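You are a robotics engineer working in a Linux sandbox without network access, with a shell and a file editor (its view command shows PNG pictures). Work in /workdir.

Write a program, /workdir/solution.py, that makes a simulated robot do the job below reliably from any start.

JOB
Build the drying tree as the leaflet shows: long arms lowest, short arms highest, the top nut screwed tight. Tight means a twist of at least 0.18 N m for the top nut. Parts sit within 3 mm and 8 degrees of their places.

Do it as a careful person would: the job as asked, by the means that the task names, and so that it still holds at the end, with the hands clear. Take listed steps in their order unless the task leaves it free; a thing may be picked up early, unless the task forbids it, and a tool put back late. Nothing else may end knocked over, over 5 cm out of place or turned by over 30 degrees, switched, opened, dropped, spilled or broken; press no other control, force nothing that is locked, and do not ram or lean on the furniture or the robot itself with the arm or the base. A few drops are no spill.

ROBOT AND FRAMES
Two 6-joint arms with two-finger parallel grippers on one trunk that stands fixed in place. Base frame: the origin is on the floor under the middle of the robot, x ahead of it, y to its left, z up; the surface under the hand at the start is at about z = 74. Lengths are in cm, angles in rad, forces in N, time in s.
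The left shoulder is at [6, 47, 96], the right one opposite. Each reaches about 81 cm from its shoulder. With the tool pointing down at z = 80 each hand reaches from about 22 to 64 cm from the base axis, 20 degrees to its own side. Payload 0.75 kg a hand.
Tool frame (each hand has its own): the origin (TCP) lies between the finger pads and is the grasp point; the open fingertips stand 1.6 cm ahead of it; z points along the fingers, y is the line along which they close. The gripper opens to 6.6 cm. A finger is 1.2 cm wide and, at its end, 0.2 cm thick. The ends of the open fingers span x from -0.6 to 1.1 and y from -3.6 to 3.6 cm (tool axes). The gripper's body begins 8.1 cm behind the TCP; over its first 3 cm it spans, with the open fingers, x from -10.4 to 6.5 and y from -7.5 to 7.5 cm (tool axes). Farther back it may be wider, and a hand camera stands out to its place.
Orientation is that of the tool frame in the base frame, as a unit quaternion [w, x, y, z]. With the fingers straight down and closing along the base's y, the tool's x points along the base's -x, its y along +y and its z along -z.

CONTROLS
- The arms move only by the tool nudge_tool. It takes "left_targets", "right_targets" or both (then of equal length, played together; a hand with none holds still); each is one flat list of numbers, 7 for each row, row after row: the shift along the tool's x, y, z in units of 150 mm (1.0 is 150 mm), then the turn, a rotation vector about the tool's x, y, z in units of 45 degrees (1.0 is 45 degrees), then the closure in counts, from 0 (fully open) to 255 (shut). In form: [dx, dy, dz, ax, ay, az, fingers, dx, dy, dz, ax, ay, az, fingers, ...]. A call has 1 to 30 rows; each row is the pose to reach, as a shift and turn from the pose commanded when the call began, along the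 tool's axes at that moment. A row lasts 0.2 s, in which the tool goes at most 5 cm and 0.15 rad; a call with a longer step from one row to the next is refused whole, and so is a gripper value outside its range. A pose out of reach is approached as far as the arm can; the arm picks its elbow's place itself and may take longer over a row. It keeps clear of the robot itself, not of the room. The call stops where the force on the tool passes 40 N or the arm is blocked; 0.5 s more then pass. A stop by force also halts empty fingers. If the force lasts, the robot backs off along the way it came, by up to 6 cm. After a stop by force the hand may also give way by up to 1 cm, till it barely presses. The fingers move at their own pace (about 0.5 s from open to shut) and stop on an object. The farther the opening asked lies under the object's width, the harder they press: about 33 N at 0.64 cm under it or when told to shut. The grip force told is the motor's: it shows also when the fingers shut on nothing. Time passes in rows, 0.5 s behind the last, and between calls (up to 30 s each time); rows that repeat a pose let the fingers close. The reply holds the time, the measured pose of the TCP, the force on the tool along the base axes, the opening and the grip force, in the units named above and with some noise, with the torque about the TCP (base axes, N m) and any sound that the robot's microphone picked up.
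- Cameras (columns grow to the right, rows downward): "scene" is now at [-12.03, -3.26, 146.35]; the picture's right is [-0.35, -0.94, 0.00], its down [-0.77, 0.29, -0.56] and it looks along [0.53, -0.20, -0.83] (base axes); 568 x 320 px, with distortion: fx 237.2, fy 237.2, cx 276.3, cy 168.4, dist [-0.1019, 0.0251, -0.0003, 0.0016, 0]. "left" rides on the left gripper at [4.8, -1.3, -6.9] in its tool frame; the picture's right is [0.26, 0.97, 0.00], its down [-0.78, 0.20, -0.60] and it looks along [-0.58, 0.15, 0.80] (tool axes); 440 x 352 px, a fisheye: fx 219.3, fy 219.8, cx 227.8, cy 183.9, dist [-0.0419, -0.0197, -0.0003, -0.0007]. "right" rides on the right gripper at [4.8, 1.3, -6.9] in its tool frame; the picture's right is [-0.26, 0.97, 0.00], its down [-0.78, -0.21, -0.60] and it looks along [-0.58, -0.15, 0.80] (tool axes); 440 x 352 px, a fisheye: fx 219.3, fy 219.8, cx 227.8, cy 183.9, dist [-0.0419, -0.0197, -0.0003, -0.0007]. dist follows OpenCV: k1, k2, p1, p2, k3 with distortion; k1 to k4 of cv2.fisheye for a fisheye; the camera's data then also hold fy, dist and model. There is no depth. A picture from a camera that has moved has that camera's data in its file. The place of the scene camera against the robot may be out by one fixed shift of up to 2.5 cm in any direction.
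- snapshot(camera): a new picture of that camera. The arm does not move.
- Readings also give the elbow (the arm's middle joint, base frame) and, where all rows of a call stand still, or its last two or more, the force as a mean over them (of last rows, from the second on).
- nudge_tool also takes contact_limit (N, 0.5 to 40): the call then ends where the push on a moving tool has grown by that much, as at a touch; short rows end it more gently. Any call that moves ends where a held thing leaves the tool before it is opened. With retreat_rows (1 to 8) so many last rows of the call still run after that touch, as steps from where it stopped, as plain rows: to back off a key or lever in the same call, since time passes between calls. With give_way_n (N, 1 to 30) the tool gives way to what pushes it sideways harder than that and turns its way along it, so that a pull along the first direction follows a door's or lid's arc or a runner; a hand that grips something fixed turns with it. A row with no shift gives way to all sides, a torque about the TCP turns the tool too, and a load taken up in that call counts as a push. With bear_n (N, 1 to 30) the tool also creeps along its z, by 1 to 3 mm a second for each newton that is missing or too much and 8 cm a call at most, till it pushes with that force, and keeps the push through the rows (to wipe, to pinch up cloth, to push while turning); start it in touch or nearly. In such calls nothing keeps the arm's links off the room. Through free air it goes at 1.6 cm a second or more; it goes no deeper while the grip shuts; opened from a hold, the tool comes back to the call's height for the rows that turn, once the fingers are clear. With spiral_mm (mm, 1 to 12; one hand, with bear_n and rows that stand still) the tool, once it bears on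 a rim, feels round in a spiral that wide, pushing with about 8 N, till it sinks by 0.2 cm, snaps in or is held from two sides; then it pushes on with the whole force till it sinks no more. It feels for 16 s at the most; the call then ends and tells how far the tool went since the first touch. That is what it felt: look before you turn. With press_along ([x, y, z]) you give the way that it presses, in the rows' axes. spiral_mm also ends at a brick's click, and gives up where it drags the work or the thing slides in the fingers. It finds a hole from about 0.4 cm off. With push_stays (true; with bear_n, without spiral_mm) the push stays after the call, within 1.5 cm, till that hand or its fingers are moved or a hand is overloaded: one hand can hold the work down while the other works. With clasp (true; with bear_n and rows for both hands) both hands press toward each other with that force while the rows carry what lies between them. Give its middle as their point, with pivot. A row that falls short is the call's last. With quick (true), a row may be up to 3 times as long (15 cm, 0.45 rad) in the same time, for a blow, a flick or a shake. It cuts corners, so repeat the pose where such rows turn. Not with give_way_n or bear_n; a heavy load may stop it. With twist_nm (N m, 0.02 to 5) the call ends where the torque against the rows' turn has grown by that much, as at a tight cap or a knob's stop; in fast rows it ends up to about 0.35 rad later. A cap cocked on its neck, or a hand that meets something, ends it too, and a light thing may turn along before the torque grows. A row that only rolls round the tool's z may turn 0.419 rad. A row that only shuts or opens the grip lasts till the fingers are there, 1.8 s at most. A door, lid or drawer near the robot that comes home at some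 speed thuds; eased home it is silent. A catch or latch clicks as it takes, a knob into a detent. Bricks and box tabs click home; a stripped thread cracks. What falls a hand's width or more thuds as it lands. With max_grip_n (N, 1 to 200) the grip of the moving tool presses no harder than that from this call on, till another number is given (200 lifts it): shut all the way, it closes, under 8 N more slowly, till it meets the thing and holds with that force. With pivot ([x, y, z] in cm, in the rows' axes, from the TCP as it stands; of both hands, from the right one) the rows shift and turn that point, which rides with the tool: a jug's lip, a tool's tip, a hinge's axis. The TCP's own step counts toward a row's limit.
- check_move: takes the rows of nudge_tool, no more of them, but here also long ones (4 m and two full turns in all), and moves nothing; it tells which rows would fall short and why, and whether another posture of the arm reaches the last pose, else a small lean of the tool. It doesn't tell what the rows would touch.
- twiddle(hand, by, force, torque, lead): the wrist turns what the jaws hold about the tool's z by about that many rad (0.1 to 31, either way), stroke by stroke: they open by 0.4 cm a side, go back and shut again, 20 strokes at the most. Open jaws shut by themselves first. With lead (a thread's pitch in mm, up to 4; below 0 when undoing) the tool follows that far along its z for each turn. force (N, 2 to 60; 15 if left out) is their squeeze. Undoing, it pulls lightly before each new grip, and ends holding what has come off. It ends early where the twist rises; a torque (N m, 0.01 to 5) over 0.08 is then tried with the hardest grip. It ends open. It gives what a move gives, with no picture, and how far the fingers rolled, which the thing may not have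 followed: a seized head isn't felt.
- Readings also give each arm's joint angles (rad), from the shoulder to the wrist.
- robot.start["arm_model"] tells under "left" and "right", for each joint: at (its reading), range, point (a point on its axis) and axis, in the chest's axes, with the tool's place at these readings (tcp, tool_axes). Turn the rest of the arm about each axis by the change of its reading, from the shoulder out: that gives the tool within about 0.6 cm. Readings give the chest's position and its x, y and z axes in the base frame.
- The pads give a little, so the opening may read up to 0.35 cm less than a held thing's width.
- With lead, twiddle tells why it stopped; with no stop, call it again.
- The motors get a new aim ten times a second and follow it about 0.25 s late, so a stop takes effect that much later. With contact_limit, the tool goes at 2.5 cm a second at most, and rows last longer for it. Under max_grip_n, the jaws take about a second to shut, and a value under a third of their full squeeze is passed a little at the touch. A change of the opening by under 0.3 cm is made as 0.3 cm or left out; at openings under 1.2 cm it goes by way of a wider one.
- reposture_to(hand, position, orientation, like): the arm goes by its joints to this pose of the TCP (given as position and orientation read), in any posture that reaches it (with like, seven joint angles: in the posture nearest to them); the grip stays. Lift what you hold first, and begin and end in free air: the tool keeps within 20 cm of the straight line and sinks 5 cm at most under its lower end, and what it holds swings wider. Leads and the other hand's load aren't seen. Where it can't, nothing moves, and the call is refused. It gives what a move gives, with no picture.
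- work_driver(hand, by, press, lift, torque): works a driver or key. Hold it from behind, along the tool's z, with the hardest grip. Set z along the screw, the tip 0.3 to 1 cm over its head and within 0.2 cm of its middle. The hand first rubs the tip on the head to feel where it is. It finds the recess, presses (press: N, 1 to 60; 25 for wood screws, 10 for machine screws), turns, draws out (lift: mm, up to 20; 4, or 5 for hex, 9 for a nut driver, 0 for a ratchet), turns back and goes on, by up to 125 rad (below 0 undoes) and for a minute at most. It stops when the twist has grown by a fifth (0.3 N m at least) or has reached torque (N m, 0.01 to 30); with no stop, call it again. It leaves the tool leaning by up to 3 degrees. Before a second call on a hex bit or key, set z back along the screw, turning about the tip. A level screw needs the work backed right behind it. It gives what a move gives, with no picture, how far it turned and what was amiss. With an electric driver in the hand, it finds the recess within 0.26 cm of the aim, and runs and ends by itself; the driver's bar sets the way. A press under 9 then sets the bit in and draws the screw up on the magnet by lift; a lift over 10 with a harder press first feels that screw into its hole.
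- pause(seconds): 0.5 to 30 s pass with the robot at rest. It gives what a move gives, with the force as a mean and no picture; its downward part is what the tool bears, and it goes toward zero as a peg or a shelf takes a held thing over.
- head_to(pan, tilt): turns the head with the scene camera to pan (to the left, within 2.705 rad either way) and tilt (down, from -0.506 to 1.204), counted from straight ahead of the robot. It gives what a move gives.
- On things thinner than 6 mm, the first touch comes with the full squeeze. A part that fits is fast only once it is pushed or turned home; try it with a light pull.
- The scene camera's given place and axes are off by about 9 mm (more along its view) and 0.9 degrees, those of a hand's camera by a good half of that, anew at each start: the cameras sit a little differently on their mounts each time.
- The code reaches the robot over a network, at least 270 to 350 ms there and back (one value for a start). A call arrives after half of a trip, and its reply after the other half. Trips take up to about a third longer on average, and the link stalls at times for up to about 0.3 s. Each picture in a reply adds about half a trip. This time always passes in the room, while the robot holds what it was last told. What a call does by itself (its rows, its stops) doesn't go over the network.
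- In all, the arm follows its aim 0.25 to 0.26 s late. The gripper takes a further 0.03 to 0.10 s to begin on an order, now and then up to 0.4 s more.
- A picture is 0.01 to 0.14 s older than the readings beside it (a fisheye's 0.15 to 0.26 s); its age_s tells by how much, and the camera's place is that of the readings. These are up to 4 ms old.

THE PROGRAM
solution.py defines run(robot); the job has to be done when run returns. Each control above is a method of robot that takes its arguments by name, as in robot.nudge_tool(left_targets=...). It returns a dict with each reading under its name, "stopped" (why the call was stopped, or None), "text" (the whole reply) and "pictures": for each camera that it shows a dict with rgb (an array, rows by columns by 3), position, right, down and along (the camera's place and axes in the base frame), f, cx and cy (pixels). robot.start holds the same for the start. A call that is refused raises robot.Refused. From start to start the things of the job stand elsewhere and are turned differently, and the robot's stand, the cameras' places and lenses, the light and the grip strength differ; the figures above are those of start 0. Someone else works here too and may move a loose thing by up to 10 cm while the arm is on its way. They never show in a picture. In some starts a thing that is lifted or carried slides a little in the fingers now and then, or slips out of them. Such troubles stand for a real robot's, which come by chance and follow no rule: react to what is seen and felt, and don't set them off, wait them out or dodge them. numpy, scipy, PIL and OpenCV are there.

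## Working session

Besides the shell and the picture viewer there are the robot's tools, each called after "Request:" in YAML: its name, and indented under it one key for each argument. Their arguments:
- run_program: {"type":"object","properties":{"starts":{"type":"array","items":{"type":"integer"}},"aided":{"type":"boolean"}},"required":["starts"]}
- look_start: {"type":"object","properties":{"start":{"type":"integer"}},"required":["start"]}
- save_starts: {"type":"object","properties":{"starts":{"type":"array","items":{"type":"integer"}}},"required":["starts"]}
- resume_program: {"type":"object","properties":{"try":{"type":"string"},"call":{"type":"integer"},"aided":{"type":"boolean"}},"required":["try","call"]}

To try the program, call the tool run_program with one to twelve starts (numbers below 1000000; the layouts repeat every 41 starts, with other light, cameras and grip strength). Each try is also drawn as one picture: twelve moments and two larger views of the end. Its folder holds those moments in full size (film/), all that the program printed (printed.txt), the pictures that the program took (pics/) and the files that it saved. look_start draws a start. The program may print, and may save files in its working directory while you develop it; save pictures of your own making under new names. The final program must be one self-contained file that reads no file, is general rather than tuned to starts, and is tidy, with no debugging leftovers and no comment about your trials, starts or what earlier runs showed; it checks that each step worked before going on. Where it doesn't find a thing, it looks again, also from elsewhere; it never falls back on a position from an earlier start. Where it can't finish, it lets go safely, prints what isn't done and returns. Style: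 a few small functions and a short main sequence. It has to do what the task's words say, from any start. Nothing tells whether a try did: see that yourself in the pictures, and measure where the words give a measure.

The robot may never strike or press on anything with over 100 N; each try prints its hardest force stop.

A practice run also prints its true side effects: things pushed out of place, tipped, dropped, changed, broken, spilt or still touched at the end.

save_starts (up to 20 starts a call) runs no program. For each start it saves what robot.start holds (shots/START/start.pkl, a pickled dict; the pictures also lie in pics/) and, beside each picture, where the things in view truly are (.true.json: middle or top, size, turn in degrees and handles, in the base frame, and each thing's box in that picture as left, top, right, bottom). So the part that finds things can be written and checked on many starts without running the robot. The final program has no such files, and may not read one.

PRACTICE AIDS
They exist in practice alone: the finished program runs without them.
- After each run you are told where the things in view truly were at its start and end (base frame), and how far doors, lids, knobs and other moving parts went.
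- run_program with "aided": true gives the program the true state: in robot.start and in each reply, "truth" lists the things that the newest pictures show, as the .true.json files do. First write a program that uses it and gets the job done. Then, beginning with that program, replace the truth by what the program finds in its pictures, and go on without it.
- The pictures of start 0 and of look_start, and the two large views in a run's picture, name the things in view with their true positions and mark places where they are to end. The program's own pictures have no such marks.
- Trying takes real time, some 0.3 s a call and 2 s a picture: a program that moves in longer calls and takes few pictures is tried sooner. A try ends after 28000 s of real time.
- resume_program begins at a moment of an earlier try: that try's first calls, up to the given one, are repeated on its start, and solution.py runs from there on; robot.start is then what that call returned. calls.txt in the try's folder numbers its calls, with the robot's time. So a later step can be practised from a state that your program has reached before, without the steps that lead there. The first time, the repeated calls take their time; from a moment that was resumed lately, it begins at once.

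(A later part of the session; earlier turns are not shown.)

```bash
cd /workdir && wc -l src/*.py && cat src/p8b_handling.py
```

```text
   140 src/p1_geometry.py
   140 src/p2_shapes.py
   250 src/p3_vision.py
   192 src/p4_hand.py
    90 src/p5_calibrate.py
   244 src/p6_find.py
   317 src/p7_scene.py
   117 src/p8a_grips.py
   345 src/p8b_handling.py
   306 src/p8c_planning.py
   104 src/p9_main.py
  2245 total


# ------------------------------------------------------------------ taking and passing a part

def lookalikes(part):
    """Moves after which most of a part's edges lie where they did."""
    slides = [pose((far, 0, 0)) for far in (-1.6, -0.8, 0.8, 1.6) if "arm" in part.kind]
    turns = [spin(2, k * np.pi / 8) for k in (-1, 1, 2) if part.shape.turns == 4]
    return [part.T @ move @ inverse(part.T) for move in slides + turns]


def find_near(scene, part, views, its_leeway):
    """Corrects a part's pose by some pictures from close by; the newest of them must show it, too."""
    guesses = [nudged(np.eye(4), part.middle, step) for step in scene.chance.multivariate_normal(np.zeros(6), its_leeway, 24)]
    best = refit([part], views, its_leeway, scene.parts, lookalikes(part), guesses)
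    if best.share < 0.42 or not best.still_there:
        raise Lost(part, "is not where it was seen")
    part.T = best.parts[0].T


def close_views(scene, hand, spots, first, margin):
    """A picture of some spots, with two more from a little aside, or from far enough to see past the dish."""
    far = 14 if hand.held and hand.held.kind == "dish" else 5
    asides = [hand.tool @ pose(step) for step in scene.chance.uniform((-far, -far, -4), (far, far, 1), (600, 3))]
    return [first] + look_over(scene, hand, spots + 0.2 * unit(first.eye - spots), 2, asides, [first], margin, apart=3)


def examine(scene, hand, part, its_leeway):
    """Corrects the pose of the part before a hand, by pictures from there and from aside; gives the pictures."""
    first = scene.look(hand)
    find_near(scene, part, [first], its_leeway)
    views = close_views(scene, hand, part.skin, first, 1.8)
    find_near(scene, part, views, its_leeway)
    if "arm" in part.kind and part in scene.loose:  # from afar, its peg may have been taken for its tip
        end_for_end = part.T @ pose((part.shape.high[0, 0] - 0.6, 0, 1.2)) @ spin(1, np.pi) @ inverse(part.T)
        part.T = refit([part], views, its_leeway, scene.parts, [end_for_end], doubt=2).parts[0].T
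    return views


def squared(hold, grip):
    """The pose nearest to a hold in which the part lies flat between the pads."""
    return nudged(grip.hold, PAD, screw(pose(-PAD) @ hold @ inverse(grip.hold) @ pose(PAD)) * [1, 0, 1, 0, 1, 0])


def take(scene, hand, part, grip, its_leeway):
    """Looks at a part from close by, closes the jaws on it and checks that they hold it."""
    def before(far):
        posture = joints_for(hand.side, part.surfaced @ grip.tool)
        if Space(scene, hand, [part]).fitted(grip.width + SPARE).clearance(posture) < -0.3:
            raise NoWay(f"the {part.kind} cannot be taken as it lies now")
        return backed(part.T @ grip.tool, far)

    if hand.closure:
        hand.jaws(OPEN, max_grip_n=200)
    travel(scene, hand, joints_for(hand.side, before(4.5)))
    views = examine(scene, hand, part, its_leeway)
    if length(gap(hand.tool, before(4.5)) * [1, 1, 1, 8, 8, 8]) > 2:
        travel(scene, hand, joints_for(hand.side, before(4.5)), 1.2)
    hand.closure = 255 * max(1 - (grip.width + SPARE) / OPEN, 0)
    hand.glide(before(2.4), speed=0.6)
    find_near(scene, part, views + [scene.look(hand)], its_leeway)
    hand.glide(before(1.0), speed=0.6)
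    if hand.settle(before(0) @ pose(PAD), pose(PAD)):
        hand.jaws(0)
    if abs(hand.width + 0.09 - grip.width) > min(0.1 + 0.06 * grip.width, 0.3):
        hand.jaws(grip.width + SPARE)
        hand.glide(backed(hand.tool, 4), speed=1)
        raise Lost(part, "was missed by the jaws")
    hand.held, hand.grip, hand.hold = part, grip, squared(inverse(hand.tool) @ part.T, grip)


def let_go(hand, spare=1.0, far=3.5):
    """Opens the jaws a little and draws back."""
    hand.held = None
    hand.relax()
    hand.jaws(hand.grip.width + spare)
    hand.glide(backed(hand.tool, far), speed=0.8)


def take_from_table(scene, hand, part, grip):
    scene.tries.update([(part, hand), (part, hand, grip)])
    park(scene, hand.fellow)
    take(scene, hand, part, grip, leeway((0.8, 0.8, 0.25), 0.15 if part.fallen == 1 else (0.02, 0.02, 0.1)))


def check_hold(scene, hand, views):
    """Measures how the part sits in the jaws, if the pictures show that."""
    part = Part(hand.held.kind, squared(hand.hold, hand.grip))
    about_pads = tied([part], PAD, leeway((0.25, 0.03, 0.25), (0, 0.1, 0.005)), 0.3)
    guesses = [nudged(np.eye(4), PAD, step) for step in scene.chance.normal(0, (0.5, 0, 0.5, 0, 0.25, 0), (25, 6))]
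    slides = lookalikes(part) if "arm" in part.kind else [pose(-far * part.T[:3, 2]) for far in (0.7, 1.4) if "post" in part.kind]
    best = refit([part], [view.inside for view in views], about_pads, (), slides, guesses, doubt=6.5)
    hand.hold = (best.parts[0] if best.share > 0.42 else part).T
    hand.held.T = hand.tool @ hand.hold


def best_meeting(scene, giver, work):
    """The giver's posture and the other hand's grip for an easy handover after which the least work is left."""
    taker, part = giver.fellow, giver.held
    wanted = [grip for grip in grips(part.kind) if work(grip) < HOPELESS and room_between(giver, giver.hold, giver.width, grip) > 0.8]
    for _, group in itertools.groupby(sorted(wanted, key=work), lambda grip: work(grip) // HANDOVER):
        if ways := list(itertools.islice(meetings(scene, giver, list(group)), 50)):
            return min(ways, key=lambda way: way[0] + work(way[2]) + scene.tries[part, taker, way[2]])[1:]


def hand_over(scene, giver, work):
    """Passes the held part to the other hand; tells whether it did."""
    taker, part = giver.fellow, giver.held
    for _ in range(3):
        park(scene, taker)
        check_hold(scene, giver, [scene.look(giver)])
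        posture, grip = best_meeting(scene, giver, work) or (None, None)
        if grip is None:
            break
        scene.tries[part, taker, grip] += 1
        try:
            travel(scene, giver, posture)
            check_hold(scene, giver, [scene.look(giver)])
            take(scene, taker, part, grip, leeway(0.5, 0.03))
        except (Lost, NoWay):
            if not giver.held:
                raise
            continue
        let_go(giver, SPARE)
        park(scene, giver)
        return True
    return False


# ------------------------------------------------------------------ fitting a part onto another

SEARCH = [(0, 0)] * 2 + [0.1 * np.sqrt(1 + 0.7 * k) * spin(2, 2.4 * k)[:2, 0] for k in range(30)]


def places_on(base, kind):
    """Where a part belongs on its base, in every way that it fits; the nut belongs where its thread takes."""
    if "arm" in kind:
        return HOLES
    height = {"dish": 1.2, "hub": 7.5, "nut": 10.3}.get(kind, 3.0 if base.kind == "foot" else 9.5)
    count = SHAPES[kind].turns or 12
    return [pose((0, 0, height), (0, 0, ("post" in kind) * np.pi / 4 + 2 * np.pi * k / count)) for k in range(count)]


def mouths_of(base, kind):
    """How high over its place a part meets each rim that it has to pass, the highest first."""
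    tops = base.shape.high[::-1, -1] - places_on(base, kind)[0][2, 3]
    return [1.8] if "arm" in kind else list(tops[tops > 0.5])


def stem_at(scene, seat):
    """The parts of the tree's stem that are next to a point."""
    return [part for part in scene.tree if "arm" not in part.kind and Bulk([part]).distance(seat[None]) < 2]


def stem_views(scene, hand, seat, first):
    """Pictures of the stem round a seat."""
    spots = np.vstack([part.skin for part in stem_at(scene, seat)])
    return close_views(scene, hand, spots[(length(spots[:, :2] - seat[:2]) < 3.5) & (spots[:, 2] > seat[2] - 0.45)], first, 1.1)


def measure_stem(scene, hand, base, place, views):
    """Corrects the tree's pose by some pictures of the stem round a place."""
    seat = (base.T @ place)[:3, 3]
    group, others = stem_at(scene, seat), [part for part in scene.parts if part is not hand.held]
    best = refit(group, views, tied(group, seat, leeway((0.6, 0.6, 0.3), (0.025, 0.025, 0.05))), others,
                 lookalikes(base) * (base.kind == "foot"), map(pose, scene.chance.normal(0, (1, 1, 0), (16, 3))))
    if best.share < 0.4:
        raise Lost(base, "is not where it was seen")
    moved = pose((best.parts[group.index(base)].T @ place)[:3, 3] - seat)
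    for part in scene.tree:
        part.T = best.parts[group.index(part)].T if part in group else moved @ part.T


def line_up(scene, hand, base, place, mouth):
    """Takes the held part over its place, and measures it and its base."""
    travel(scene, hand, hand.toward(raised(base.T @ place @ inverse(hand.hold), mouth + 1.5)))
    view = scene.look(hand)
    check_hold(scene, hand, [view])
    view.clear = view.inside.without([Part(hand.held.kind, hand.hold)]).clear
    views = stem_views(scene, hand, (base.T @ place)[:3, 3], view)
    measure_stem(scene, hand, base, place, views)
    check_hold(scene, hand, views)
    travel(scene, hand, hand.toward(raised(base.T @ place @ inverse(hand.hold), mouth + 1.2)), 0.6)


def height_over(goal, hand):
    return (inverse(goal) @ hand.held.T)[2, 3]


def peck(hand, aim):
    """Lifts the held part clear of a rim, sets it straight and lowers it onto an aim; gives where it stops, seen from there."""
    for lead in 0.013 + 0.005 * np.arange(6):
        if height_over(aim, hand) < 0.3:
            hand.dip(aim, hand.hold, -0.45, lead)
    if length(gap(hand.held.T, aim)[3:5]) > 0.045:
        hand.glide(aim @ pose((0, 0, 0.6)), hand.hold, speed=0.3)
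    hand.dip(aim, hand.hold, 0.7, wiggle=0.04)
    return (inverse(aim) @ hand.held.T)[:3, 3]


def slide(hand, goal, wiggles=(0, 0.05, 0.05)):
    """Lowers the held part along the goal's axis; where it sticks, it is wiggled and pushed harder."""
    stalls = 0
    while stalls < 3 and (left := height_over(goal, hand)) > (0.08 if stalls == 0 else -0.3):
        aside = (inverse(goal) @ hand.held.T)[:2, 3] / 2
        to = goal @ pose((*aside, max(left - 0.7, -0.2 if stalls == 0 else left - 0.3)))
        aims = [hand.reachable(hand.toward(to @ spin(2, wiggles[stalls] * way) @ inverse(hand.hold)))
                for way in ((0, 1, 1, 0, -1, -1, 0, 0.5, -0.5, 0, 0) if stalls else (0, 0, 0))]
        lead = FRICTION * np.tanh((aims[-1] - hand.q) / 0.003) + hand.effort(-UP * (1 + 2.5 * stalls), hand.hold)
        hand.play([(hand.q + aims[0]) / 2 + lead] + [aim + lead for aim in aims], pressing=True)
        stalls = stalls + 1 if left - height_over(goal, hand) < 0.1 else 0


def sinks(hand, mouth, level):
    """Urges the held part on where it has begun to drop over a rim; tells whether it gets below a level."""
    here = (inverse(mouth) @ hand.held.T)[:3, 3]
    hand.dip(mouth @ pose(here), hand.hold, 0.5, wiggle=0.04)
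    if height_over(mouth, hand) > level:
        slide(hand, mouth @ pose((*here[:2], level - 0.2)), (0, 0.05, 0.11))
    return height_over(mouth, hand) < level


def thread(hand, mouth):
    """Pecks about with the held part till it drops over a rim; tells whether it did."""
    hand.glide(mouth @ pose((0, 0, 0.6)), hand.hold, speed=0.3)
    heights, level, strays = [], -1.2 if "arm" in hand.held.kind else -0.95, 0
    if hand.held.kind == "nut":  # it drops so little that the stud's tip has to be felt first
        heights.append(peck(hand, mouth @ pose((0, 0.6, 0)))[2])
        level = heights[0] - 0.36
    for aside in SEARCH[:32 if hand.held.kind == "dish" else 14]:
        rim = np.clip(np.percentile(heights or [0.1], 75), -0.5, 0.5)
        *astray, height = peck(hand, mouth @ pose((*aside, rim)))
        if height < -0.18 and sinks(hand, mouth, level):
            return length(gap(mouth, hand.held.T)[:2]) < 0.75
        heights.append(rim + height)
        strays += length(astray) > 0.6 or height > 0.6
        if strays > 2:
            break
    return False


def height_left(scene, part, base, place, views):
    """How high a part that was let go sits over its place, measured against the stem; and how well it is borne out there."""
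    seat = (base.T @ place)[:3, 3]
    group = [part, *stem_at(scene, seat)]
    together = tied(group, seat, leeway(0.3, 0.03))
    together[:6, :6] += tied([part], seat, leeway((0.01, 0.01, 0.3), 0.03))
    trials = [Trial(group, [base.T @ place @ pose((0, 0, height)), *(other.T for other in group[1:])], views, together, scene.parts, reach)
              for height, reach in ((0, 4), (0, 9), (0.6, 9), (1.4, 9), (2.4, 9))]
    best = max(trials, key=lambda trial: trial.merit + 3 * (trial in trials[:2]))
    part.T = best.parts[0].T
    return (inverse(best.parts[group.index(base)].T @ place) @ part.T)[2, 3], best.shares[0]


def push_home(scene, hand, base, place):
    """Slides the held part down to its place and lets go; if it sits higher then, it is taken again. Tells whether it is home."""
    part = hand.held
    for _ in range(2):
        slide(hand, base.T @ place)
        *astray, felt = (inverse(base.T @ place) @ part.T)[:3, 3]
        if length(astray) > 0.9 and felt > 0.6:
            break
        let_go(hand)
        views = [scene.look(hand)]
        seen, share = height_left(scene, part, base, place, views)
        if abs(seen) > 0.17 or share < 0.55:
            views = stem_views(scene, hand, (base.T @ place)[:3, 3], views[0])
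            if share < 0.55:
                measure_stem(scene, hand, base, place, views)
            seen, share = height_left(scene, part, base, place, views)
        if share < 0.4 or seen < -0.5:
            raise Lost(part, "has not stayed on the tree")
        if min(seen, np.average([seen, felt], weights=[len(views), 1.5])) < 0.26:
            return True
        take(scene, hand, part, hand.grip, leeway(0.15, 0.02))
    return False


def put_on(scene, hand, base, place):
    """Fits the held part and tells whether that worked; if it is still in the hand, it is lifted clear again."""
    mouths = mouths_of(base, hand.held.kind)
    line_up(scene, hand, base, place, mouths[0])
    try:
        if not all(thread(hand, base.T @ place @ pose((0, 0, mouth))) for mouth in mouths):
            return False
        if hand.held.kind != "nut":
            return push_home(scene, hand, base, place)
        stroke(hand)
        let_go(hand, OPEN, OVER_NUT)
        return True
    finally:
        if hand.held:
            hand.glide(raised(hand.held.T, mouths[0] + 1.3 - height_over(base.T @ place, hand)), hand.hold, speed=0.3)


# ------------------------------------------------------------------ screwing the nut down

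STROKE = 2.0  # the wrist rolls so far to either side
OVER_NUT = 1.7  # the hand lifts so far to roll back
TIGHT = 0.42  # N m; less the wrist's friction, this is still well over the twist that is asked for


def stroke(hand):
    """Turns the nut with a light grip as far as the wrist goes; tells whether it ran free."""
    hand.held = None
    hand.jaws(0, max_grip_n=10)
    return hand.width > 3 and hand.roll(np.clip(STROKE - hand.rolled, 0.1, 2 * STROKE), twist_nm=0.12)


def tighten(hand):
    """Turns the nut with a firm grip, in small steps; tells whether it has come tight."""
    hand.jaws(0, max_grip_n=200)
    twists = [0]
    while len(twists) < 70 and min(twists[-2:]) < TIGHT and hand.width > 3:
        hand.roll(0.015)
        twists.append(hand.twist)
    return min(twists[-2:]) >= TIGHT and hand.width > 3


def reach_round(scene, hand, nut, margin):
    """Sets the open jaws round the nut's knob, rolled back for a stroke; tells whether they got there."""
    def pads(height):
        x, y, _ = nut.middle - hand.shoulder
        return looking(carry(nut.T, 2.6 * UP) + height * UP, np.arctan2(y, x) + STROKE)

    travel(scene, hand, hand.toward(pads(OVER_NUT) @ pose(-PAD)), margin)
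    find_near(scene, nut, [scene.look(hand)], leeway((0.8, 0.8, 0.15), 0.02))
    hand.glide(pads(1.3), pose(PAD))
    hand.glide(pads(0.5), pose(PAD))
    return hand.settle(pads(0), pose(PAD))


def screw_down(scene):
    """Runs the nut down its thread, stroke by stroke, and tightens it when it has met the hub."""
    nut, hub, free = scene.tree[-1], scene.tree[-6], True
    hand = scene.nearest_hand(nut)
    for count in range(24):
        if reach_round(scene, hand, nut, 0.8 if count else 2):
            down = not free and (count > 11 or (inverse(hub.T) @ nut.T)[2, 3] < 2.3)
            scene.tight = down and tighten(hand)
            free = not scene.tight and stroke(hand)
        let_go(hand, OPEN, OVER_NUT)
        if scene.tight:
            return
    raise Trouble("the nut does not come tight")
```

```bash
cd /workdir && cat src/p8c_planning.py src/p9_main.py
```

```text
# ------------------------------------------------------------------ planning the tree and the room for it

HANDOVER, HOPELESS = 2.0, 9.0  # the strain of passing a part on, and of having to put it down again
SLACK = 0.35  # how much of the planned margins a part's true seat in the jaws may use up


def seating(tree, kind):
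    """The part of a tree that the next one of a kind goes onto, and the places on it that are still free."""
    base = [part for part in tree if part.kind in (["hub"] if "arm" in kind else ["foot", "post", "top post"])][-1]
    return base, [place for place in places_on(base, kind)
                  if all(length(gap(part.T, base.T @ place)[:3]) > 1 for part in tree if part.kind == kind)]


def completed(tree):
    """The tree as it will be."""
    tree = list(tree)
    for kind in ORDER[len(tree):]:
        base, places = seating(tree, kind)
        tree.append(Part(kind, base.T @ places[0]))
    return tree


def handy(hand, part, foot):
    """Whether a hand is near enough to the foot to fit a part; an arm it can always pass on."""
    return "arm" in part.kind or length((foot.T[:3, 3] - hand.shoulder)[:2]) < {"nut": 49, "dish": 69}.get(part.kind, 62)


def lifting_room(scene, part):
    """For some ways to lift a part straight up if no other lay about: the hand, and the balls that it passes through."""
    if getattr(part, "lifted_from", None) is not part.T:
        ways, part.lifted_from, part.rooms = pickings(scene.imagined(without=scene.loose), part), part.T, []
        for hand in scene.hands:
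            own = [grip for _, its_hand, grip in ways if its_hand is hand]
            for grip in own[:6] + own[6::len(own) // 18 + 1]:
                T = part.T @ grip.tool
                tools = [backed(T, 4.5), *(raised(T, height) for height in (0, 4, 8, 12))]
                balls = [hand.balls(joints_for(hand.side, tool), min(grip.width + SPARE, OPEN)) for tool in tools]
                part.rooms.append((hand, np.vstack([np.r_[some[:-14:2], some[-14:-3]] for some in balls])))
    return part.rooms


def shut_in(scene, parts, tree):
    """Those of some parts that a tree would keep from being lifted straight up by a hand that can use them."""
    bulk = Bulk(tree)

    def free(part):
        rising = np.vstack([part.skin[::2] + height * UP for height in np.arange(0, 16, 1.5)])
        return bulk.distance(rising).min() > 0.7 and any(
            handy(hand, part, tree[0]) and (bulk.distance(room[:, :3]) - room[:, 3]).min() > 1.1 for hand, room in part.rooms)

    return [part for part in parts if lifting_room(scene, part) and not free(part)]


def next_places(scene, kind):
    """The base for the next part of a kind, and those places on it that shut in the fewest of its fellows."""
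    built = scene.planned[:ORDER.index(kind, len(scene.tree))]
    base, places = seating(built, kind)
    if "arm" in kind and base in scene.tree:
        fellows = [part for part in scene.loose if part.kind == kind]
        harm = [len(shut_in(scene, fellows, built + [Part(kind, base.T @ place)])) for place in places]
        places = [place for place, count in zip(places, harm) if count == min(harm)]
    return base, places


def fitting(scene, hand, kind, seat, grip, hold, slack=0.0):
    """The strain of fitting a part that is held so on a seat (a base and places), and the easiest of those places."""
    base, places = seat
    goals = [plumb(base.T @ place) if kind == "nut" else base.T @ place for place in places]
    total, k = placing(Space(scene, hand, [hand.fellow.held], NOTHING), grip, hold, goals, mouths_of(base, kind)[0], slack)
    return (total if grip.fits else np.inf), places[k]


def fitting_grips(scene, kind, slack=0.0):
    """For each hand the grips with which it can fit the next part of a kind, easiest first, with their strain."""
    seat, found = next_places(scene, kind), {}
    for hand in scene.hands:
        strains = [(grip, fitting(scene, hand, kind, seat, grip, grip.hold, slack)[0]) for grip in grips(kind) if grip.fits]
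        found[hand] = dict(sorted((pair for pair in strains if pair[1] < np.inf), key=lambda pair: pair[1]))
    return found if slack or any(found.values()) else fitting_grips(scene, kind, SLACK)


def rating(scene, kind):
    """A function that tells how much work is left once a hand has a part of this kind in some grip."""
    usable = fitting_grips(scene, kind)

    @cache
    def ranking(hand, passes):
        return sorted((grip for grip in grips(kind) if work(hand, grip, passes) < HOPELESS), key=lambda grip: work(hand, grip, passes))

    @cache
    def work(hand, grip, passes=2 * ("arm" in kind)):
        if grip in usable[hand] or not passes:
            leaning = max(0.72 + grip.hold[2, 2], 0) + 0.6 * (not grip.stands)  # it is easiest to stand up from above
            relay = 0 if usable[hand] else 1 + abs(grip.hold[0, 2] + 0.55)  # a tool that leans outward reaches far across
            return usable[hand].get(grip, HOPELESS + 8 * leaning + 3 * relay)
        return next((HANDOVER + work(hand.fellow, taken, passes - 1) for taken in ranking(hand.fellow, passes - 1)
                     if room_between(hand, grip.hold, grip.width, taken) > 1.3), HOPELESS)

    return work


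# ------------------------------------------------------------------ moving loose parts

def covered(scene, part):
    rising = np.vstack([part.skin + height * UP for height in np.arange(0.7, 4, 0.7)])
    return Bulk([other for other in scene.parts if other is not part]).distance(rising).min() < -0.2


def liftings(scene, parts, work=lambda hand, grip: 0):
    """The ways to lift one of some parts, best first; a way that has been tried counts as worse."""
    ways = [(total + work(hand, grip) + scene.tries[part, hand, grip] + 0.5 * scene.tries[part, hand], hand, part, grip)
            for part in parts if not covered(scene, part) for total, hand, grip in pickings(scene, part)]
    return sorted(ways, key=lambda way: way[0])


def blockers(scene, parts):
    """The fewest of the nearest loose parts without which one of some parts could be lifted."""
    others = [part for part in scene.loose if part.kind != "foot" and part not in parts]
    group = sorted(others, key=lambda part: Bulk(parts).distance(part.skin).min())[:5]
    for part in group[::-1]:
        fewer = [other for other in group if other is not part]
        group = fewer if liftings(scene.imagined(without=fewer), parts) else group
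    return group if liftings(scene.imagined(without=group), parts) else []


def lift(scene, ways, parts):
    """Picks a part up in the best of some ways; if there is none, picks up what is in the way of the parts, or gets bolder."""
    group = parts
    for _ in range(3):
        ways = ways or liftings(scene, group := blockers(scene, group))
    if not ways and scene.lean < 0.2:
        scene = scene.bolder()
        return lift(scene, liftings(scene, parts), parts)
    if not ways:
        raise NoWay(f"no hand can get at the {parts[0].kind}")
    _, hand, part, grip = ways[0]
    take_from_table(scene, hand, part, grip)
    hand.glide(raised(hand.tool, 3.5), speed=0.8)


def free_spots(scene, hand, margin, drop):
    """Places for the held part that the hand reaches, clear of all things and of the planned tree: (strain, part there).

    The fingertips may meet the table first, so that the part has a small drop. What can roll is kept from the front and the back.
    """
    kind, chance, space = hand.held.kind, scene.chance, Space(scene, hand, other=NOTHING)
    empty, planned, ways = space.fitted(hand.width + SPARE), Bulk(scene.planned), rests(kind)
    for _ in range(8000):
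        yaw, roll = chance.uniform(-np.pi, np.pi, 2) * [1, "arm" not in kind]
        part = Part(kind, pose(chance.uniform((26, -58, 0), (64, 58, 0)), yaw * UP) @ ways[chance.integers(len(ways))] @ spin(2, roll))
        T, skin = part.T @ inverse(hand.hold), part.skin
        if T[2, 2] < 0 and hand.room(joints_for(hand.side, T)) > 0.08 and skin[:, 0].min() > 25 and abs(skin[:, 1]).max() < 59:
            room = min(space.bulk.distance(skin).min(), planned.distance(skin).min(), space.gaps(layer(0, skin), table=False).min())
            if room > margin and (total := strain(empty, (raised(T, drop), backed(T, 3.5), raised(T, 3)), (0.05, 0.7, 0.7))) < np.inf:
                total += 0.25 * max(7 - room, 0) + 0.01 * length(part.middle - hand.held.middle) + 5 * part.fallen
                yield total + 0.06 * max(abs(part.middle[0] - 45) - 7, 0) * kind.endswith(("post", "nut")), part


def hindrance(scene, part):
    """How much a part would be in the way of lifting the loose ones; one that it shuts in altogether counts as 1."""
    bulk, near = Bulk([part]), [other for other in scene.loose if other.kind != "foot" and length(other.middle - part.middle) < 28]
    return sum(np.mean([(bulk.distance(room[:, :3]) - room[:, 3]).min() < 1.1 for _, room in other.rooms]) ** 2
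               for other in near if lifting_room(scene, other))


def best_spot(scene, hand):
    """Where the held part is out of the way and easy to fetch when its turn comes, or else easy for the other hand to move on."""
    kind, work = hand.held.kind, rating(scene, hand.held.kind)
    stage = scene.planned[:len(ORDER) - 1 - ORDER[::-1].index(kind)]
    now, then = scene.imagined(without=[hand.held]), scene.imagined(stage[len(scene.tree):], [hand.held])

    def fetching(part):
        later = not shut_in(then, [part], stage)
        return 15 * (not later) + min([way[0] for way in liftings(then if later else now, [part], work)], default=20)

    for margin, drop in ((2, 0.2), (0.7, 0.3), (0.7, 1)):
        if spots := sorted(itertools.islice(free_spots(scene, hand, margin, drop), 200), key=lambda spot: spot[0]):
            across = sorted(spots, key=lambda spot: spot[0] + 0.2 * length(spot[1].middle - hand.fellow.shoulder))
            spots = sorted(spots[:60], key=lambda spot: spot[0] + 4 * hindrance(scene, spot[1]))
            outside = itertools.islice((spot for spot in spots + across[:40] if not shut_in(then, [spot[1]], stage)), 10)
            return min([*outside, *across[:8]], key=lambda spot: spot[0] + 4 * hindrance(scene, spot[1]) + fetching(spot[1]))[1].T
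    raise NoWay(f"there is no room to put the {kind} down")


def set_down(scene, hand):
    """Puts the held part on the table."""
    part = hand.held
    park(scene, hand.fellow)
    check_hold(scene, hand, [scene.look(hand)])
    goal = raised(best_spot(scene, hand), 0.05)
    travel(scene, hand, joints_for(hand.side, raised(goal, 3) @ inverse(hand.hold)))
    check_hold(scene, hand, [scene.look(hand)])
    hand.glide(raised(goal, 0.6), hand.hold)
    hand.settle(goal, hand.hold)
    let_go(hand, SPARE)
    part.T = raised(goal, -0.05)


def clear_away(scene, in_the_way):
    """Sets parts aside for as long as a function names some that are in the way; none is moved more than five times."""
    while parts := [part for part in in_the_way() if scene.tries[part] < 5]:
        ways = sorted(liftings(scene, parts), key=lambda way: not handy(way[1], way[2], scene.planned[0]))
        scene.tries.update([ways[0][2]] if ways else parts)
        with suppress(NoWay):
            lift(scene, ways, parts)
        if scene.holder:
            set_down(scene, scene.holder)


def fetch(scene, kind):
    """Gets a part of this kind into a hand that can fit it; those that the tree would shut in come first."""
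    for _ in range(10):
        hand = scene.holder
        if hand is None:
            parts, work = [part for part in scene.loose if part.kind == kind], rating(scene, kind)
            if not parts:
                raise Trouble(f"no {kind} has been found")
            lift(scene, liftings(scene, shut_in(scene, parts, scene.planned), work) or liftings(scene, parts, work), parts)
        elif hand.held.kind != kind:
            set_down(scene, hand)
        elif fitting(scene, hand, kind, next_places(scene, kind), hand.grip, hand.hold, SLACK)[0] < np.inf:
            return hand
        elif not ("arm" in kind and hand_over(scene, hand, partial(rating(scene, kind), hand.fellow))):
            set_down(scene, hand)
    raise Trouble(f"the {kind} cannot be taken so that it can be fitted")


# ------------------------------------------------------------------ the foot's site

REACH = 46.5  # how far from its shoulder a hand can turn the nut on the finished tree


def off_site(foot, site):
    """The shift and the turn that take the foot to a site; an eighth of a turn more or less serves as well."""
    x, y, *_, turn = gap(foot.T, site)
    return np.array([x, y, 0, 0, 0, (turn + np.pi / 8) % (np.pi / 4) - np.pi / 8])


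def way_to(foot, site):
    """The foot at some points of the straight way to a site."""
    way = off_site(foot, site)
    return [Part("foot", nudged(foot.T, foot.T[:3, 3], way * share)) for share in np.linspace(1, 0, int(length(way[:2]) / 3) + 1, False)]


def on_the_way(scene, way):
    """The loose parts that the foot, or the hand on it, would meet on a way."""
    bulk = Bulk(way)
    return [part for part in scene.loose
            if part.kind != "foot" and bulk.distance(part.skin).min() < (2 if "post" in part.kind else 0.8)]


def choose_site(scene, foot):
    """Where the foot is to stand: within a hand's reach for the nut, no arm pointing at its shoulder, little to clear away."""
    sites, space = [], Space(scene.imagined(without=scene.parts), scene.hands[0], other=NOTHING)
    for hand, far, bearing in itertools.product(scene.hands, (REACH, REACH - 1.5, REACH - 3), np.arange(0.3, 1.1, 0.025)):
        bearing *= MIRROR[hand.side][1, 1]
        place = hand.shoulder[:2] + far * spin(2, bearing)[:2, 0]
        for yaw in bearing + np.array([1, 3]) * np.pi / 8:
            turn = (yaw - screw(foot.T)[5] + np.pi / 4) % (np.pi / 2) - np.pi / 4
            site = pose((*place, TABLE), (screw(foot.T)[5] + turn) * UP)
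            way = way_to(foot, site)
            if place[0] > 30.5 and space.gaps(np.array([(*part.T[:2, 3], TABLE + 1, 8) for part in way]), table=False).min() > 0.5:
                sites.append((0.04 * length(place - foot.T[:2, 3]) + 0.7 * abs(turn)
                              + 0.12 * length(place - hand.fellow.shoulder[:2]) + 2 * (hand.side == "left"), site))
    best = (np.inf, None)
    for cost, site in sorted(sites, key=lambda pair: pair[0]):
        if cost < best[0]:
            tree, others = completed([Part("foot", site)]), [part for part in scene.loose if part.kind not in ("foot", "dish")]
            early = [part for part in others if part.kind == "long arm"]
            moved = {*on_the_way(scene, way_to(foot, site)), *shut_in(scene, early, tree[:4]),
                     *shut_in(scene, [part for part in others if part not in early], tree)}
            best = min(best, (cost + sum(3 if "arm" in part.kind and part.T[2, 2] > 0.9 else 1 for part in moved), site),
                       key=lambda pair: pair[0])
    if best[1] is None:
        raise NoWay("the foot cannot be slid to within reach")
    return best[1]


def drag(scene, foot, goal):
    """Slides the foot, which is too heavy to carry, by its collar; the jaws close along the way that it goes."""
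    way, ways = gap(foot.T, goal), []
    for total, hand, grip in pickings(scene, foot):
        start, end = foot.T @ grip.tool, goal @ grip.tool
        total += strain(Space(scene, hand, [foot], NOTHING).fitted(grip.width + SPARE), (end, backed(end, 3.5)), (0.05, 0.7))
        if total < np.inf and abs(joints_for(hand.side, start) - joints_for(hand.side, end)).max() < 1.5:
            ways.append((total + 3 * abs(start[:3, 0] @ unit(way[:3])) + 0.3 * scene.tries[foot, hand, grip], hand, grip))
    if not ways:
        raise NoWay("no hand can slide the foot")
    _, hand, grip = min(ways, key=lambda way: way[0])
    take_from_table(scene, hand, foot, grip)
    start, pull = foot.T, 4 * UP + 3 * unit(way[:3])
    way = gap(start, goal) * [1, 1, 1, 1, 1, 1.6]  # the pads slip on the collar as they turn it
    for share in [*np.linspace(0, 1, int(max(length(way[:3]) / 1.3, abs(way[5]) / 0.1)) + 2)[1:], 1, 1, 1]:
        to = nudged(start, start[:3, 3], way * share)
        aim = joints_for(hand.side, to @ inverse(hand.hold))
        aim += FRICTION * np.sign(aim - hand.q) + hand.effort(pull, hand.hold)
        hand.play(np.linspace(hand.q + hand.lead, aim, 6)[1:], pressing=True)
        miss = gap(foot.T, to)[:3] * [1, 1, 0]
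        pull = (pull + miss).clip(-16, 16)
        if share == 1 and length(miss) < 0.4:
            break
    let_go(hand, SPARE)
    foot.T = raised(plumb(foot.T), TABLE - foot.T[2, 3])
    examine(scene, hand, foot, leeway((0.6, 0.6, 0.2), (0.005, 0.005, 0.3)))


# ------------------------------------------------------------------ the job

def place_foot(scene):
    foot = next((part for part in scene.parts if part.kind == "foot"), None)
    if foot is None:
        raise Trouble("no foot has been found")
    site = choose_site(scene, foot)
    way = way_to(foot, site)
    scene.planned = completed([Part("foot", site)]) + way
    clear_away(scene, lambda: on_the_way(scene, way))
    for _ in range(10):
        miss = off_site(foot, site)
        drag(scene, foot, nudged(foot.T, foot.T[:3, 3], miss / np.ceil(length(miss) / 8)))
        miss = off_site(foot, site)
        if length(miss[:2]) < 0.9 and abs(miss[5]) < 0.19:
            return scene.tree.append(foot)
    raise Trouble("the foot does not come to its site")


def add_part(scene, kind):
    """Makes room for the next part, fetches it and fits it."""
    scene.planned = completed(scene.tree)
    stage = scene.planned[:ORDER.index(kind) + 4 if "arm" in kind else len(scene.tree) + 1]
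    clear_away(scene, lambda: shut_in(scene, [part for part in scene.loose if part.kind != kind], stage))
    for _ in range(2):
        hand = fetch(scene, kind)
        part, (base, places) = hand.held, next_places(scene, kind)
        place = fitting(scene, hand, kind, (base, places), hand.grip, hand.hold, SLACK)[1]
        if put_on(scene, hand, base, place):
            part.T = base.T @ place
            return scene.tree.append(part)
    raise Lost(part, f"does not go onto the {base.kind}")


def find_on_tree(scene, kind):
    """Looks whether a missing part of the next kind sits in its place after all."""
    base, places = seating(scene.tree, kind)
    hand, spots = scene.nearest_hand(base), np.array([carry(base.T @ place, 0.5 * UP) for place in places])
    for view in look_over(scene, hand, spots, 1, facing(scene, hand, spots, (14, 20), (0.4, 1.2))):
        views = stem_views(scene, hand, spots[0] - 0.5 * UP, view)
        measure_stem(scene, hand, base, places[0], views)
        for place in places[:4]:
            part = Part(kind, base.T @ place)
            height, share = height_left(scene, part, base, place, views)
            if share > 0.5:
                scene.parts.append(part)
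                return scene.tree.extend([part] if height < 0.3 else [])


def recover(scene, trouble):
    """Empties the hands and looks at how things stand now; a part that fell, was lost twice or was left on the tree is sought anew."""
    if isinstance(trouble, Lost):
        scene.tries[trouble.part, Lost] += 1 + isinstance(trouble, Dropped)
    while scene.holder:
        set_down(scene, scene.holder)
    for part in scene.loose:
        if scene.tries[part, Lost] > 1 or Bulk(scene.tree).distance(part.T[None, :3, 3]) < 1.5:
            scene.parts.remove(part)
    views = look_again(scene, trouble.part.middle if isinstance(trouble, Lost) else None)
    if 0 < len(scene.tree) < len(ORDER) and ORDER[len(scene.tree)] in missing(scene.parts):
        find_on_tree(scene, ORDER[len(scene.tree)])
    find_parts(views, scene.parts, scene.free, stances=(upright, toppled), shakes=6)
    if len(scene.tree) == 1:  # the bare foot may have left its site
        scene.tree.clear()


def build(scene):
    """The leaflet's next step, tried again after each trouble."""
    trouble = None
    for _ in range(10):
        try:
            if trouble:
                recover(scene, trouble)
            if not scene.tree:
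                place_foot(scene)
            return add_part(scene, ORDER[len(scene.tree)]) if len(scene.tree) < len(ORDER) else screw_down(scene)
        except Trouble as new:
            trouble = new
    raise trouble


def withdraw(scene):
    """Puts down what the hands hold and takes them clear."""
    for hand in scene.hands:
        with suppress(Trouble):
            if hand.held:
                set_down(scene, hand)
        with suppress(Trouble):
            hand.held = None
            hand.jaws(OPEN)
            park(scene, hand)


def run(robot):
    scene = Scene(robot)
    try:
        survey(scene)
        while not scene.tight:
            build(scene)
    except Trouble as trouble:
        print(f"Not finished: {trouble}. Still to do: {', '.join([*ORDER[len(scene.tree):], 'tightening the nut'])}.")
    withdraw(scene)
```

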